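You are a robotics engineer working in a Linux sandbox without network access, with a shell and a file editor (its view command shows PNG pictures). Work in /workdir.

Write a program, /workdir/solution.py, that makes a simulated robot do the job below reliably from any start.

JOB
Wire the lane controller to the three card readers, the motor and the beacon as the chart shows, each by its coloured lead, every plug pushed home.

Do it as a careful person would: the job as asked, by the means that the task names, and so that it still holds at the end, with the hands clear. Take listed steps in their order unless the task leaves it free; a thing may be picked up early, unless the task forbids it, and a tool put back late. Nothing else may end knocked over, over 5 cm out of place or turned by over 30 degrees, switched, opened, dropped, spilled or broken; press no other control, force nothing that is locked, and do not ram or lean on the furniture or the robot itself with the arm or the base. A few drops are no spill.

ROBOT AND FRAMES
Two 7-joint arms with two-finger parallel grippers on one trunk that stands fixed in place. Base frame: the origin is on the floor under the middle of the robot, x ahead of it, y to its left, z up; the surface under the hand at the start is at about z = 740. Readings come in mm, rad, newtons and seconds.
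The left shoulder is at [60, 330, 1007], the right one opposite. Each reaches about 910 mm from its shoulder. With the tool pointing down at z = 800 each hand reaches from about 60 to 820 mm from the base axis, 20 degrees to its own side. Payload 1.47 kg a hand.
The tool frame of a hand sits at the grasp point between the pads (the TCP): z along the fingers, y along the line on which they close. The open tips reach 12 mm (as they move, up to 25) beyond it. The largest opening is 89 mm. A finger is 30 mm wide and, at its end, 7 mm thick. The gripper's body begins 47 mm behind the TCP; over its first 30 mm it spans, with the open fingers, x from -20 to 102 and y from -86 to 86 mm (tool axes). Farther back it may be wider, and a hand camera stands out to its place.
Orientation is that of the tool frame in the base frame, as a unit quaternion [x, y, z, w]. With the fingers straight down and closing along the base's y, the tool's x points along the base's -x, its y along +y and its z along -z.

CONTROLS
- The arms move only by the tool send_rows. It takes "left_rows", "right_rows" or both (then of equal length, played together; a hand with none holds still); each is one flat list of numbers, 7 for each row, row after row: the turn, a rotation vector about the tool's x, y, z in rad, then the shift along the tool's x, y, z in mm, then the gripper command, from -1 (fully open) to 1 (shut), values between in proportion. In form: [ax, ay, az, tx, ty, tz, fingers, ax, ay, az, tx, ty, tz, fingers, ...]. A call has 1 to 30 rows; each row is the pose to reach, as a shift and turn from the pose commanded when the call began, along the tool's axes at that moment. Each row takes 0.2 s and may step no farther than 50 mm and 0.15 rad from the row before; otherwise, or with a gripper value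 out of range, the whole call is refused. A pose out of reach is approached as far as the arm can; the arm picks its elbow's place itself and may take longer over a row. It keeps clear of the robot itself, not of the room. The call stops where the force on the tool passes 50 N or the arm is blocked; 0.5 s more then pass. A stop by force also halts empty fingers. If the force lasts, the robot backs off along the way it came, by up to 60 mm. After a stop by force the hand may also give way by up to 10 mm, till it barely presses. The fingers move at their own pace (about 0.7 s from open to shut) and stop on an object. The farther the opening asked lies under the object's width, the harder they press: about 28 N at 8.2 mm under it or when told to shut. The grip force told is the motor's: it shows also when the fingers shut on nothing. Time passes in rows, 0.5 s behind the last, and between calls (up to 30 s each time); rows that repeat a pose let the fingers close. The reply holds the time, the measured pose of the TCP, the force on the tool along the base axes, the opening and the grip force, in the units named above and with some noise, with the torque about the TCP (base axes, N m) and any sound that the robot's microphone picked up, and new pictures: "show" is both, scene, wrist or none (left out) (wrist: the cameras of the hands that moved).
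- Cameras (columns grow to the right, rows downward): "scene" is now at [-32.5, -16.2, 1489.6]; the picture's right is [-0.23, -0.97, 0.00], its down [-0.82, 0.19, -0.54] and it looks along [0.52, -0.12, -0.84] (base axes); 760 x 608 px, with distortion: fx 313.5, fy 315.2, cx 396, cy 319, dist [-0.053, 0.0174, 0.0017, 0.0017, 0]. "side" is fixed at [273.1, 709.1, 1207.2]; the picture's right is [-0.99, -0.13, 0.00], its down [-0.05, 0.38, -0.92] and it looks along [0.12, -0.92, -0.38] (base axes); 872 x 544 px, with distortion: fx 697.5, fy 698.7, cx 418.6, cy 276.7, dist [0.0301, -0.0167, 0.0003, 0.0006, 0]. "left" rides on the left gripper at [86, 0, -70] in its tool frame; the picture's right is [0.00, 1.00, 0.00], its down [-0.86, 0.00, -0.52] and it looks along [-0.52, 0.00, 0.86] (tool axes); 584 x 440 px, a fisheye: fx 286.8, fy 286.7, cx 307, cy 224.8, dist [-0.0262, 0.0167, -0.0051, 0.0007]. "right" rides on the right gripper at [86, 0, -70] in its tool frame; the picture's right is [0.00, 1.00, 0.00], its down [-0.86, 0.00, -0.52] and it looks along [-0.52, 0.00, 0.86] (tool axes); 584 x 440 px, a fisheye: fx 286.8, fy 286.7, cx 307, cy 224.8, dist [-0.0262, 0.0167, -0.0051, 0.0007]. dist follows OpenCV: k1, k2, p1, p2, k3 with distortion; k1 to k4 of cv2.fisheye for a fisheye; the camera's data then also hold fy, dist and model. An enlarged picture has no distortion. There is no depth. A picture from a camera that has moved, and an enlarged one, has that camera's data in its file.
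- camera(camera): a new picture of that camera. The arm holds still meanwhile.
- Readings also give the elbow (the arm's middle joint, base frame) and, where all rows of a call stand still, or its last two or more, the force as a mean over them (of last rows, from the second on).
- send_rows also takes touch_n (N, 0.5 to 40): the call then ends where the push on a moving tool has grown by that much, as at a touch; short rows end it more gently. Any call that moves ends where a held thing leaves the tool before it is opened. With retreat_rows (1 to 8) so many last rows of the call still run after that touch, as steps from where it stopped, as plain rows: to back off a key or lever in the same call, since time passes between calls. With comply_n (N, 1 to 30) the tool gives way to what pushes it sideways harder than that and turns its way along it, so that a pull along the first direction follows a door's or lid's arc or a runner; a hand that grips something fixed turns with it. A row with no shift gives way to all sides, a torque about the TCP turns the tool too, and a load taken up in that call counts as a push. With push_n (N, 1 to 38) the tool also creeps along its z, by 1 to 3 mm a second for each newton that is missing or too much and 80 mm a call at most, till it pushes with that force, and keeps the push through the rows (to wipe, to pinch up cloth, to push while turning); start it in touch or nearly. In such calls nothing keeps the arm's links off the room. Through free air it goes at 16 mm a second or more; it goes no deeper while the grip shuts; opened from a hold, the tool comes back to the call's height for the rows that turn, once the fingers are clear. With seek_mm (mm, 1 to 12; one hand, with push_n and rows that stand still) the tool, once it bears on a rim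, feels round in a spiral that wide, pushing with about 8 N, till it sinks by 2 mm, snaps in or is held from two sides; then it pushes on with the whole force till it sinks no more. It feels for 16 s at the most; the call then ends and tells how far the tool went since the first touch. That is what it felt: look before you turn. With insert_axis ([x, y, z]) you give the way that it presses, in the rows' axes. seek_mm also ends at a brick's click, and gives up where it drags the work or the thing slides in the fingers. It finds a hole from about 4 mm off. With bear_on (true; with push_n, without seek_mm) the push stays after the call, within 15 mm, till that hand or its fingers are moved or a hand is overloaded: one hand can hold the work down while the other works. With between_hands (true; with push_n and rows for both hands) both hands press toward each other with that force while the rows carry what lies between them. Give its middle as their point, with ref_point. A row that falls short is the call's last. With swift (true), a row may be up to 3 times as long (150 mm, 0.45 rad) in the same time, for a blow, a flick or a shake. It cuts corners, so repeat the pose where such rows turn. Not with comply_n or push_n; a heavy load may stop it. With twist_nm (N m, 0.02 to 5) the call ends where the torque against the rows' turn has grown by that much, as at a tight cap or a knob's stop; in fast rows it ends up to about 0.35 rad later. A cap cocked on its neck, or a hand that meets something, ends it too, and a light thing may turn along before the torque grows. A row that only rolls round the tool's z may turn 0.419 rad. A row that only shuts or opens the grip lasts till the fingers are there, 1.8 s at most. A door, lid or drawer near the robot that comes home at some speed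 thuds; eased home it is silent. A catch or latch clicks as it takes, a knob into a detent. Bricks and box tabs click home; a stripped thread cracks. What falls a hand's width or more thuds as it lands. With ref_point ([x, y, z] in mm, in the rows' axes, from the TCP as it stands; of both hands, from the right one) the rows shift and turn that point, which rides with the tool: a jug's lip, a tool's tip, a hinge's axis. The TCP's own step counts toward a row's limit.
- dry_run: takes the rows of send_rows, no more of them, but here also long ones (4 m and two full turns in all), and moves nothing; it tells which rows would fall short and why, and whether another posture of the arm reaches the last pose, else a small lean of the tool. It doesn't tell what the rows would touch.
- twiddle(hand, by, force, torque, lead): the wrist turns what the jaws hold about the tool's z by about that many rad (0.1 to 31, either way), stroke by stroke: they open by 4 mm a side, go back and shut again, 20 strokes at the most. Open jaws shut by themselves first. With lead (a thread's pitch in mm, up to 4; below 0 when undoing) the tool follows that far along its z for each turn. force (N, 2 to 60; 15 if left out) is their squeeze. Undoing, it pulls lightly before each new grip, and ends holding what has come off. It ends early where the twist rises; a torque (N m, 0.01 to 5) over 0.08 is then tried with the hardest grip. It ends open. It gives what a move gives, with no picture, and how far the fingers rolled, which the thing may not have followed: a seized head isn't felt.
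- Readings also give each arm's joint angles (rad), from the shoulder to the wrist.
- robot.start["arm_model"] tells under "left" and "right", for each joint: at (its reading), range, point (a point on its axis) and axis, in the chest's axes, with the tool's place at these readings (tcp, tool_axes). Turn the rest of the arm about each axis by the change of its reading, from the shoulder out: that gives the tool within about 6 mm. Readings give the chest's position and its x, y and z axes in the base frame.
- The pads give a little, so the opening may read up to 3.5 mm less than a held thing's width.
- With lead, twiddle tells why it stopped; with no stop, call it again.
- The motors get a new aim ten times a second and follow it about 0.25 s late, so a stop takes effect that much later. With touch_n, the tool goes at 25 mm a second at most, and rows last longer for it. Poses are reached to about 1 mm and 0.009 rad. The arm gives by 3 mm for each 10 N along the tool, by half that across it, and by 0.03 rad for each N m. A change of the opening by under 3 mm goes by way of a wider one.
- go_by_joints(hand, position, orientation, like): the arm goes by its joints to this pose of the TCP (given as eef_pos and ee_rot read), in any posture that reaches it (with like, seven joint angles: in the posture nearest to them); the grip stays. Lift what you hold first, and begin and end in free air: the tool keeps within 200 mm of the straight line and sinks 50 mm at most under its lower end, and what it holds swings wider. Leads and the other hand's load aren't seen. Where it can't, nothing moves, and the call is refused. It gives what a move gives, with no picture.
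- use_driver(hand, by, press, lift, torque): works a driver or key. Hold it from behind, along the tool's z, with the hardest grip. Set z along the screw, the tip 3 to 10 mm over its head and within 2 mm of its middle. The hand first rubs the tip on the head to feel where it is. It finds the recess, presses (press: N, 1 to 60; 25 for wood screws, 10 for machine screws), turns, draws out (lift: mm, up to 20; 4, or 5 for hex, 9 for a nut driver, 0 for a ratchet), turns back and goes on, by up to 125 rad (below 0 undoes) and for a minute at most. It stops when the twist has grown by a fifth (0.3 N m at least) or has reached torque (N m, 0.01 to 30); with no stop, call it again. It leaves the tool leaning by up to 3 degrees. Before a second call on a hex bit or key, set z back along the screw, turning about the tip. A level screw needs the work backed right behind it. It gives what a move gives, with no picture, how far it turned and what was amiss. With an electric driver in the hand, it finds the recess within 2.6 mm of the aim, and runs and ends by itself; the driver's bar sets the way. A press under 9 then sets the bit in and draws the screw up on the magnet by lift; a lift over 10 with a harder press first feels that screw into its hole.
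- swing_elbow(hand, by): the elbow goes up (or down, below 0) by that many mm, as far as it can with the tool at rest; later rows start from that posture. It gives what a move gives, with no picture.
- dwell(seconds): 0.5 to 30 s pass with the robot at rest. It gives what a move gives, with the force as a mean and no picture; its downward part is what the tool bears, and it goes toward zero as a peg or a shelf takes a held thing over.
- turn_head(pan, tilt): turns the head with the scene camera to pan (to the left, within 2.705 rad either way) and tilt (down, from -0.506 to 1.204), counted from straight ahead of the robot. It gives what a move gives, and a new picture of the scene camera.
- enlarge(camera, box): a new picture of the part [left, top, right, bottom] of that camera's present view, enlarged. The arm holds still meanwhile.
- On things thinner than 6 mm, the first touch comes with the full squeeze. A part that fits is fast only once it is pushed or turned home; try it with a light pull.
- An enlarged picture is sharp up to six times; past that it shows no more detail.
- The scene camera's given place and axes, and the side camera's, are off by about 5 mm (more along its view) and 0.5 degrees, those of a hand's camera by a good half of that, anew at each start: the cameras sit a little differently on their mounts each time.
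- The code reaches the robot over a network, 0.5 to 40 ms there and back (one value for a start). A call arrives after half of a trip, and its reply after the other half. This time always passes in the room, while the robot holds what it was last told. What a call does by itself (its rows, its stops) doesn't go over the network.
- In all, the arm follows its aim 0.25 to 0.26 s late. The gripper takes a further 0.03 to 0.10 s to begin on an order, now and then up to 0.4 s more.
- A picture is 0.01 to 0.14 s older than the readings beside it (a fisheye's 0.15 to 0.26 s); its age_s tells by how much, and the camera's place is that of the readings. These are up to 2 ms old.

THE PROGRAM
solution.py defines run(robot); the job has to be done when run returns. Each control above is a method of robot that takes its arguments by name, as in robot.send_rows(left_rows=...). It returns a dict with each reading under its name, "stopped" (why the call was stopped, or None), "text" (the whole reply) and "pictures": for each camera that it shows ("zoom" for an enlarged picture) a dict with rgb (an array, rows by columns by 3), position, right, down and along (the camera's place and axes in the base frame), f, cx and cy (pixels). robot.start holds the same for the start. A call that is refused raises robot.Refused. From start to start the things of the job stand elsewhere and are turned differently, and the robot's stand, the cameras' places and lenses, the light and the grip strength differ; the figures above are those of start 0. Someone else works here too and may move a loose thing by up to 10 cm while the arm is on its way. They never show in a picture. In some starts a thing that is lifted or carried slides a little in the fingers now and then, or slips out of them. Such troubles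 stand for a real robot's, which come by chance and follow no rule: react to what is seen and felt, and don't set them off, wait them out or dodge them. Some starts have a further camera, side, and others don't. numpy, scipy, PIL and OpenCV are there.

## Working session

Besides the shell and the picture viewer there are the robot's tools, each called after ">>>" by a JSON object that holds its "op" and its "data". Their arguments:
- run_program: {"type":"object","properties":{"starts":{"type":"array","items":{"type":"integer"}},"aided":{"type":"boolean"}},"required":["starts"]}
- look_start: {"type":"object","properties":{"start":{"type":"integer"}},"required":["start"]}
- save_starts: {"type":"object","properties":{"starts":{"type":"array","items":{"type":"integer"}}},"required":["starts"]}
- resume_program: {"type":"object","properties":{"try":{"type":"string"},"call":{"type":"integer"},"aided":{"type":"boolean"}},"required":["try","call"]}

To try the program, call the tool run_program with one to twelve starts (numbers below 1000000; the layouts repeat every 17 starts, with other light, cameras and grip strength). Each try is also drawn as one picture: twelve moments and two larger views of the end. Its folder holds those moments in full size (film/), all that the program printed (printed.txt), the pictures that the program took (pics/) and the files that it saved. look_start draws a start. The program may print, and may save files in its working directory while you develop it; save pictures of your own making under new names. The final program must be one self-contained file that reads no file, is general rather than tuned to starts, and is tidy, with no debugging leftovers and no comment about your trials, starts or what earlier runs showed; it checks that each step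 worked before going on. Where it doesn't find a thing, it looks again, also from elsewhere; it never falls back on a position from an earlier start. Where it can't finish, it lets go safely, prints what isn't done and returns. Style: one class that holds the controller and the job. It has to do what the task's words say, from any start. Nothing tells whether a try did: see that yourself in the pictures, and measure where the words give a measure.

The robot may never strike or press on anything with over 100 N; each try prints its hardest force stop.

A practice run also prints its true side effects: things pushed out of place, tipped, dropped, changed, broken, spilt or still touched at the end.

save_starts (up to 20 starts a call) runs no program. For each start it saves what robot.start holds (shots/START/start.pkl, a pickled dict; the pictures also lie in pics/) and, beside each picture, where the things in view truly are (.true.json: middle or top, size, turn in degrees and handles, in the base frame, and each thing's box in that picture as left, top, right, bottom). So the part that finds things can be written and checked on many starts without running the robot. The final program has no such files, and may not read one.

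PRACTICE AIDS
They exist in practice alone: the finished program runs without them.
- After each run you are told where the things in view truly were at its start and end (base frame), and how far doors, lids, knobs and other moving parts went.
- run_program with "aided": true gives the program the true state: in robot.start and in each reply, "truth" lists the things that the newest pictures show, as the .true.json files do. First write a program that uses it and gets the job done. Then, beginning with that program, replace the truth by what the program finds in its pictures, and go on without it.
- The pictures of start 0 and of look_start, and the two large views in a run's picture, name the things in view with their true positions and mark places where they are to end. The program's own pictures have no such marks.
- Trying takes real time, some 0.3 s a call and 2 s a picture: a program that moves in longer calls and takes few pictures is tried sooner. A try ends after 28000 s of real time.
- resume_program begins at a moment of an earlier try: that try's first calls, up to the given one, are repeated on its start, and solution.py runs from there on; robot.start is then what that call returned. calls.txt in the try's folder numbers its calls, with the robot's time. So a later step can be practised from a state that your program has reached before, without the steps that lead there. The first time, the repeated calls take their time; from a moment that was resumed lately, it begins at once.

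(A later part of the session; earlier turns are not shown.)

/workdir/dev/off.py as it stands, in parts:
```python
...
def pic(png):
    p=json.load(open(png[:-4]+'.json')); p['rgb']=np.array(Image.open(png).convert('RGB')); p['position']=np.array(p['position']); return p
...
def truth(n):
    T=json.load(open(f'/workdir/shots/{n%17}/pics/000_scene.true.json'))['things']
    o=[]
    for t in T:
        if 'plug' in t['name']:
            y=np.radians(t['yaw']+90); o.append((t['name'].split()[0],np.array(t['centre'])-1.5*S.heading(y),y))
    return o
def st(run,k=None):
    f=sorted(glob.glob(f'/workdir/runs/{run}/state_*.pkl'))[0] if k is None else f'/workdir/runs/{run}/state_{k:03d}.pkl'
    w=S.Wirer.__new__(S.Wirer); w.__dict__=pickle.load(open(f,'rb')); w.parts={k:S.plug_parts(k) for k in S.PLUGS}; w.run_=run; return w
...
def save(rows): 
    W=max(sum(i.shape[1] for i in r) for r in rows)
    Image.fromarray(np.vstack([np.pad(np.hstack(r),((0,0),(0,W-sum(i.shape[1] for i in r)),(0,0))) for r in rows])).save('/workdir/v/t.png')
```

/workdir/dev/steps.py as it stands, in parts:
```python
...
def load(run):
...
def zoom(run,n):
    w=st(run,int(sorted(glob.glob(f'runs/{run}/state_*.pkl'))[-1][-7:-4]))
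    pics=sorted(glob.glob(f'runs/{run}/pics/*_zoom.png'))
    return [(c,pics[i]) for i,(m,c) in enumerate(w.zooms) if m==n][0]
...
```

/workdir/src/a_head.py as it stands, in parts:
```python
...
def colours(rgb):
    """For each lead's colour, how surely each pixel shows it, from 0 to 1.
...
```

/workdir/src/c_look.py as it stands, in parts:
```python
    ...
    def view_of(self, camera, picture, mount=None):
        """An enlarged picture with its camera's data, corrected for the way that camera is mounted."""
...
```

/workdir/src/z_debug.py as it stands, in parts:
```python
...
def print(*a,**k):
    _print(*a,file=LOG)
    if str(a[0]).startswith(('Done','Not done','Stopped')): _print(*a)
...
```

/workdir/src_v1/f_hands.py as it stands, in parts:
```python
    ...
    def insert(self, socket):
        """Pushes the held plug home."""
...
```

```bash
cd /workdir && cat dev/t_top.py; grep -h -B2 -A2 'the force on the tool changed' runs/016_*/moves.txt | grep -v '^--' | sed -E 's/ \[[-0-9., ]*\] w/ w/; s/\["(left|right) joints allow[^"]*",?//; s/the force on the tool changed.*//; s/ +/ /g' | cut -c1-190 | head -50
```

```text
import sys; sys.path.insert(0,'dev')
from off import *
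# top views from the unmarked saved scene pictures
ims=[]
for n in [int(a) for a in sys.argv[1:]]:
    st_=pickle.load(open(f'shots/{n}/start.pkl','rb')); p=st_['pictures']['scene']
    T=json.load(open(f'shots/{n}/pics/000_scene.true.json'))['things']
    R=np.array([p['right'],p['down'],p['along']]); K=np.array([[p['f'],0,p['cx']],[0,p.get('fy',p['f']),p['cy']],[0,0,1]])
    g=1.5; xs=np.arange(780,200,-g); ys=np.arange(480,-480,-g)
    P=np.stack([*np.meshgrid(xs,ys,indexing='ij'),np.full((len(xs),len(ys)),743.)],-1).reshape(-1,3)
    uv,_=cv2.projectPoints((P-p['position'])@R.T,np.zeros(3),np.zeros(3),K,np.array(p['dist'],float))
    uv=uv.reshape(len(xs),len(ys),2).astype(np.float32)
    im=cv2.remap(p['rgb'],uv[...,0],uv[...,1],cv2.INTER_CUBIC)
    cv2.putText(im,str(n),(5,25),0,0.9,(255,0,255),2); ims.append(im)
save([ims[i:i+3] for i in range(0,len(ims),3)])
#429 t889.8 send_rows left 5 [460.8 87.6 791.3 -90.5 14.8 0.2] w 23.7 0.1 F [0.7, 0.5, 0.7] ]
 goal [460.5 87. 769.3 269.7 14.9 0. ]
#430 t891.9 send_rows left 8 [460.3 84.4 768.3 -90.2 15.2 -0.1] w 23.7 0.0 F [0.3, 0.7, 0.9] "stopped in row 8 (left hand): 
 goal [460.3 84.4 768.3 -90.2 15.2 -0.1]
#431 t893.3 send_rows left 4 [460.3 84.4 768.3 -90.2 15.2 -0.1] w 23.7 0.0 F [0.1, 1.4, 0.7] ]
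#137 t280.3 send_rows left 7 [586.2 132.8 791.1 96.2 14.8 0.3] w 24.1 0.1 F [0.3, -0.4, -0.7] 'hardest press of base, trunk or arm so far: 38 N', 'stops so far: 5']
 goal [588.2 132.7 768.6 456.1 14.9 0. ]
#138 t282.3 send_rows left 8 [588.5 131.8 768.2 96.2 14.8 -0.2] w 24.1 0.1 F [-0.5, 0.6, -0.1] 'hardest press of base, trunk or arm so far: 38 N', 'stops so far: 5', "stopped in row 8 (left 
 goal [588.2 132.7 768.6 456.1 14.9 0. ]
#139 t283.4 send_rows left 3 [588.3 133. 768.3 96.3 14.7 -0.1] w 24.1 0.1 F [-0.5, 0.7, 0.2] 'hardest press of base, trunk or arm so far: 38 N', 'stops so far: 5']
#140 t284.9 send_rows left 4 [588.3 133. 768.3 96.2 14.8 -0.2] w 3.5 21.3 F [0.4, -0.1, -0.6] 'hardest press of base, trunk or arm so far: 38 N', 'stops so far: 5']
 goal [588.2 132.7 790.6 456.1 14.9 0. ] [565.9 190. 790.6 96.1 14.9 0. ] [565.9 190. 771.6 96.1 14.9 0. ]
#141 t289.6 send_rows left 16 [566.1 191. 783.3 96.3 15.2 0.3] w 3.5 20.5 F [0.0, -0.6, 1.4] 'hardest press of base, trunk or arm so far: 38 N', 'stops so far: 5', "stopped in row 14 (left h
 goal [566.1 191. 783.3 96.3 15.2 0.3]
#142 t291.1 send_rows left 4 [565.9 190.5 783.4 96.3 15.2 0.4] w 24.5 0.2 F [0.3, -0.3, 1.3] 'hardest press of base, trunk or arm so far: 38 N', 'stops so far: 5']
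#170 t356.7 send_rows left 5 [562.9 236.3 794.3 -68.2 14.9 -0.2] w 23.9 0.0 F [0.6, -1.2, 0.4] 'hardest press of base, trunk or arm so far: 38 N', 'stops so far: 5']
 goal [565.2 236.2 769.3 292. 14.9 0. ]
#171 t358.6 send_rows left 9 [564.1 237. 776.7 -68.4 15. -0.1] w 23.9 0.0 F [0.1, -0.2, -0.7] 'hardest press of base, trunk or arm so far: 38 N', 'stops so far: 5', "stopped in row 7 (left h
 goal [564.1 237. 776.7 -68.4 15. -0.1]
#172 t359.9 send_rows left 4 [563.7 237.9 776.6 -67.8 15. -0.1] w 23.9 0.0 F [0.5, 0.0, 0.3] 'hardest press of base, trunk or arm so far: 38 N', 'stops so far: 5']
 goal [ 528.4 146.2 830.9 -107.7 14.7 0. ] [ 528.4 146.2 830.9 -107.7 14.7 0. ] [644.1 429.5 830.9 -0. 14.7 0. ] [658. 429.5 830.9 -0. 14.7 0. ] [658. 429.5 826.1 -0. 14.7 0. ]
#419 t889.3 send_rows left 19 [582.2 278.8 830.8 -57.9 14.7 -0.3] w 16.0 21.0 F [-0.9, -0.6, -0.3] 'hardest press of base, trunk or arm so far: 38 N', 'stops so far: 5']
#420 t893.9 send_rows left 19 [617.5 359.5 829.9 -24.8 15.2 -0.1] w 16.0 20.5 F [0.3, -3.4, -1.0] 'hardest press of base, trunk or arm so far: 38 N', 'stops so far: 5', "stopped in row 9 (le
 goal [617.7 359.4 830.9 -24.8 14.7 0. ] [617.7 359.4 830.9 -24.8 14.7 0. ] [529.2 145.9 830.9 252.4 14.7 0. ] [529.2 145.9 830.9 252.4 14.7 0. ] [529.2 145.9 770.9 252.4 14.7 0. ]
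#421 t901.4 send_rows left 16 [553.1 212.9 829.5 -82.7 14.2 -0. ] w 16.0 20.9 F [-1.1, -0.1, -0.9] 'hardest press of base, trunk or arm so far: 38 N', 'stops so far: 5']
#65 t138.3 send_rows left 4 [560.3 -16.6 768.3 -29. 14.9 0.1] w 2.5 27.5 F [-0.5, -0.4, 0.9] ]
 goal [560. -16.5 790.6 690.9 14.9 0. ] [508.6 -23. 790.6 -29.1 14.9 0. ] [508.6 -23. 771.6 -29.1 14.9 0. ]
#66 t142.7 send_rows left 15 [507.9 -23.8 779.5 -29. 15.1 0.1] w 2.5 27.5 F [0.9, -0.3, 0.6] "stopped in row 14 (left hand): 
 goal [507.9 -23.8 779.5 -29. 15.1 0.1]
#67 t144.4 send_rows left 4 [507.9 -23.8 779.9 -29. 15.2 0.1] w 23.6 0.1 F [-0.7, 0.2, 3.0] ]
#135 t288.3 send_rows right 5 [ 488.9 -217.5 792.4 73.9 14.7 0.3] w 24.0 0.0 F [0.2, -0.2, 0.4] ]
 goal [ 491.2 -215.9 769.3 73.6 14.9 0. ]
#136 t290.4 send_rows right 8 [ 492. -215.9 768.1 73.3 14.8 -0.1] w 24.0 0.1 F [-0.2, -0.2, 0.7] "stopped in row 8 (right hand): 
 goal [ 491.2 -215.9 769.3 73.6 14.9 0. ]
#137 t291.6 send_rows right 3 [ 490.9 -215.9 769.4 73.3 14.7 -0.2] w 24.0 0.1 F [-0.6, 0.1, -0.2] ]
 goal [ 408.5 -199.1 791.3 446.5 20.1 0. ] [ 361. -328.1 791.3 63.5 20.1 0. ] [ 361. -328.1 772.3 63.5 20.1 0. ]
#233 t489.6 send_rows right 13 [ 382.6 -270.2 790.9 73.5 20.4 -0.2] w 3.1 28.4 F [3.4, 0.9, -0.6] ]
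#234 t490.9 send_rows right 13 [ 382.2 -282.4 793. 72.4 20.1 -0.4] w 3.1 28.2 F [3.2, -0.7, 0.1] "stopped in row 3 (right hand): 
 goal [ 382.2 -282.4 793. 72.4 20.1 -0.4]
#235 t492.5 send_rows right 4 [ 382.3 -282.5 792.6 72.4 20.2 -0.7] w 24.1 0.0 F [2.3, 0.7, -0.2] ]
#496 t1046.7 send_rows left 5 [ 505.9 135.9 791.8 -154.4 14.9 0.1] w 24.5 0.0 F [0.8, 1.3, -0.1] ]
 goal [506.5 134.7 769.3 205.6 14.9 0. ]
#497 t1048.5 send_rows left 8 [ 507.6 134.2 775.1 -154.4 14.9 0.5] w 24.5 0.0 F [0.0, 0.0, 0.5] "stopped in row 7 (left hand): 
 goal [ 507.6 134.2 775.1 -154.4 14.9 0.5]
#498 t1049.9 send_rows left 4 [ 507.7 134.3 775.2 -154.3 14.8 0.4] w 24.1 0.0 F [0.5, -0.3, -0.1] ]
```

```bash
cd /workdir && cat > dev/t_top.py <<'EOF'
import sys; sys.path.insert(0,'dev')
from off import *
ims=[]
for n in [int(a) for a in sys.argv[1:]]:
    st_=pickle.load(open(f'shots/{n}/start.pkl','rb')); p=st_['pictures']['scene']
    R=np.array([p['right'],p['down'],p['along']]); K=np.array([[p['f'],0,p['cx']],[0,p.get('fy',p['f']),p['cy']],[0,0,1]])
    c=np.mean([t[1] for t in truth(n)],axis=0)
    g=2.0; xs=np.arange(c[0]+230,c[0]-210,-g); ys=np.arange(c[1]+480,c[1]-460,-g)
    P=np.stack([*np.meshgrid(xs,ys,indexing='ij'),np.full((len(xs),len(ys)),743.)],-1).reshape(-1,3)
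    uv,_=cv2.projectPoints((P-p['position'])@R.T,np.zeros(3),np.zeros(3),K,np.array(p['dist'],float))
    uv=uv.reshape(len(xs),len(ys),2).astype(np.float32)
    im=cv2.remap(p['rgb'],uv[...,0],uv[...,1],cv2.INTER_CUBIC)[:220,:470].copy()
    cv2.putText(im,str(n),(5,25),0,0.9,(255,0,255),2); ims.append(im)
save([ims[i:i+4] for i in range(0,len(ims),4)])
EOF
rm -f v/t.png; python3 dev/t_top.py $(seq 0 16)
```

```text
(no output)
```

View /workdir/v/t.png

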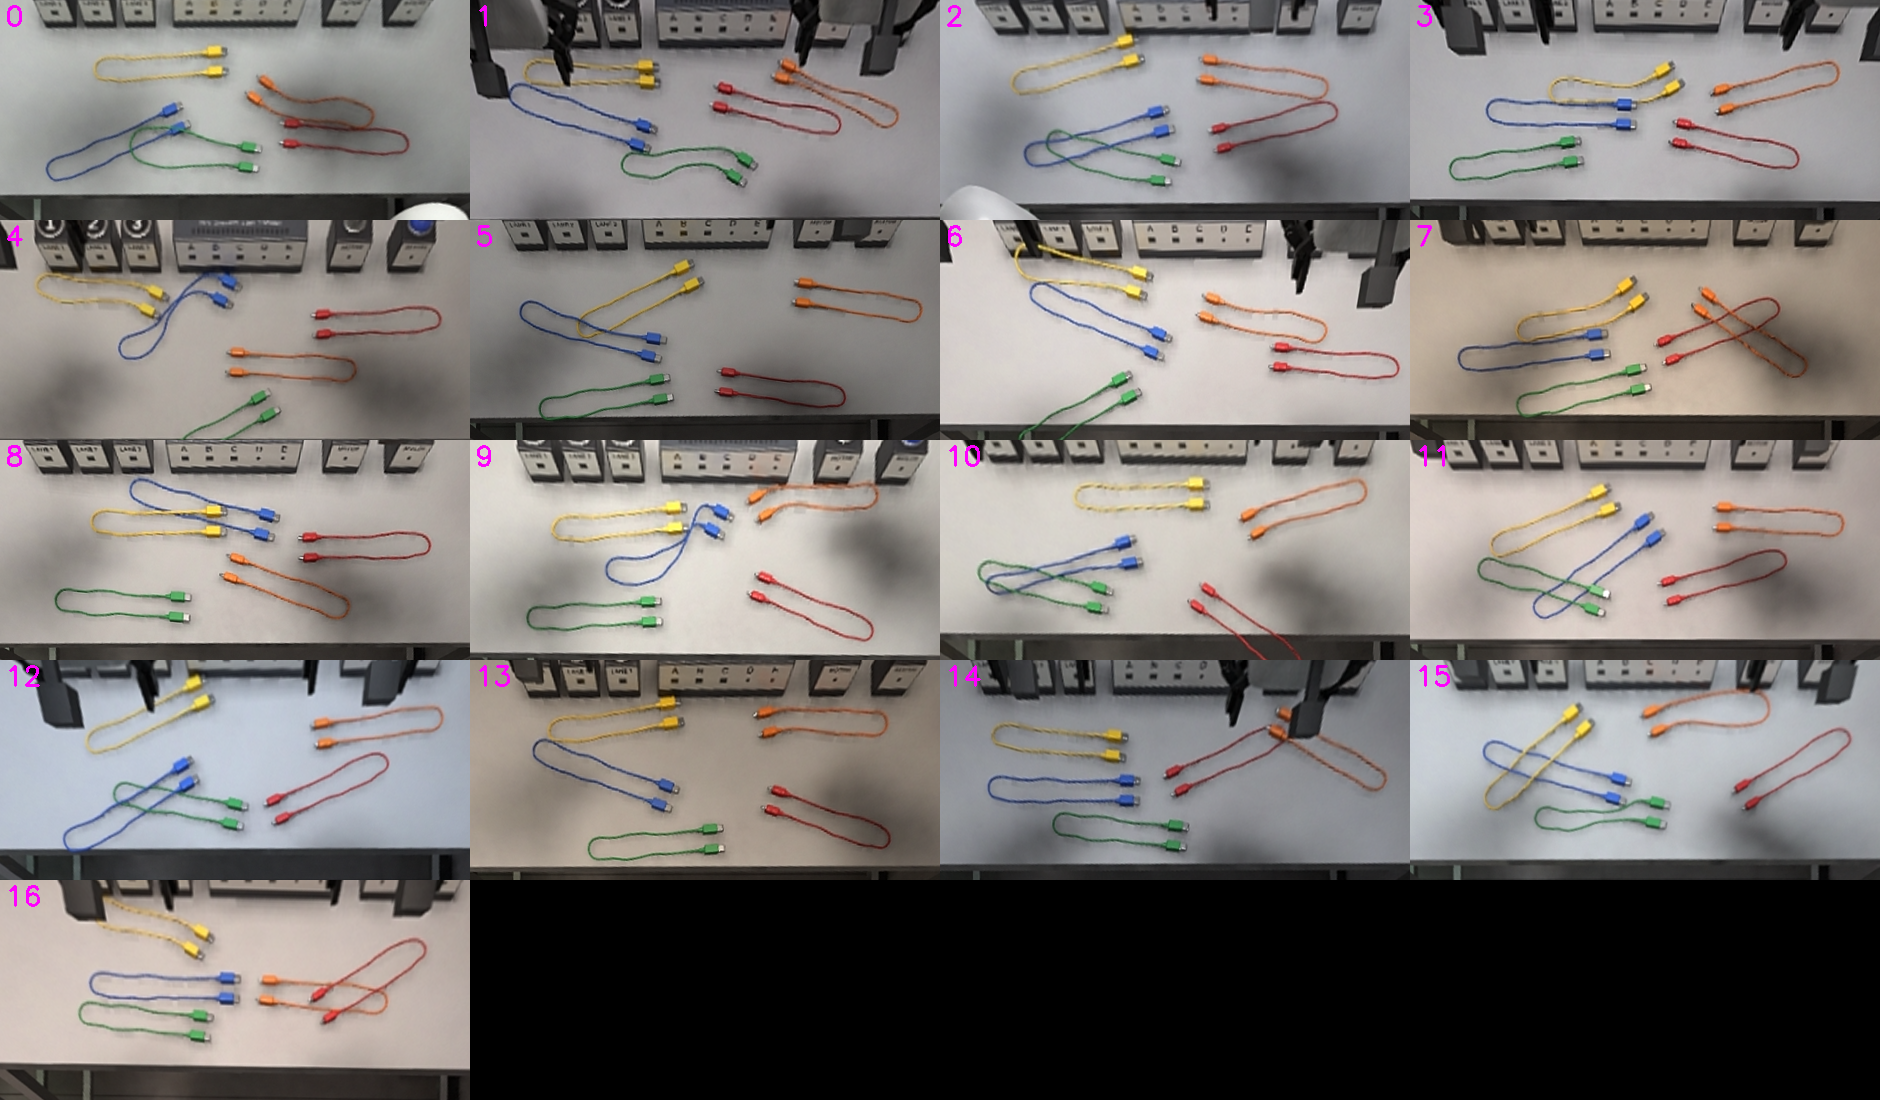

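```bash
cd /workdir && rm -f v/t.png; python3 - <<'EOF'
import sys; sys.path.insert(0,'dev')
from steps import *
rows=[]
for run,n in (('016_start9',409),('016_start10',272),('016_start10',319),('016_start8',261)):
    w=st(run,int(sorted(glob.glob(f'runs/{run}/state_*.pkl'))[-1][-7:-4]))
    m=[x for x,c in w.zooms if x>=n and c!='scene'][0]
    c,p=zoom(run,m); v=w.view_of(c,pic(p))
    sh=S.colours(v.rgb)['green']
    some = v.rgb[::4, ::4].reshape(-1, 3); ground = np.median(some[some.sum(axis=1) >= np.median(some.sum(axis=1))], axis=0)
    hsv=cv2.cvtColor((v.rgb/ground).astype(np.float32),cv2.COLOR_RGB2HSV)
    g=(np.abs(hsv[...,0]-138)<35)&(hsv[...,1]>0.1)
    print(run,m,v.rgb.shape,ground,np.percentile(hsv[...,1][g],[10,25,50,75,90]),np.percentile(hsv[...,2][g],[10,50,90]))
    rows.append([cv2.resize(v.rgb,(400,400)),cv2.resize(np.dstack([(sh*255).astype(np.uint8)]*3),(400,400))])
save([rows[0]+rows[1],rows[2]+rows[3]])
EOF
```

```text
016_start9 409 (584, 584, 3) [201. 206. 201.] [0.27 0.29 0.33 0.6  0.63] [0.55 0.82 1.02]
016_start10 272 (584, 584, 3) [205. 202. 193.] [0.27 0.31 0.43 0.58 0.62] [0.54 0.82 1.02]
016_start10 319 (584, 584, 3) [211. 208. 198.] [0.28 0.31 0.45 0.56 0.59] [0.55 0.78 1.01]
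016_start8 261 (584, 584, 3) [187. 189. 187.] [0.29 0.34 0.42 0.58 0.62] [0.57 0.79 0.98]
```

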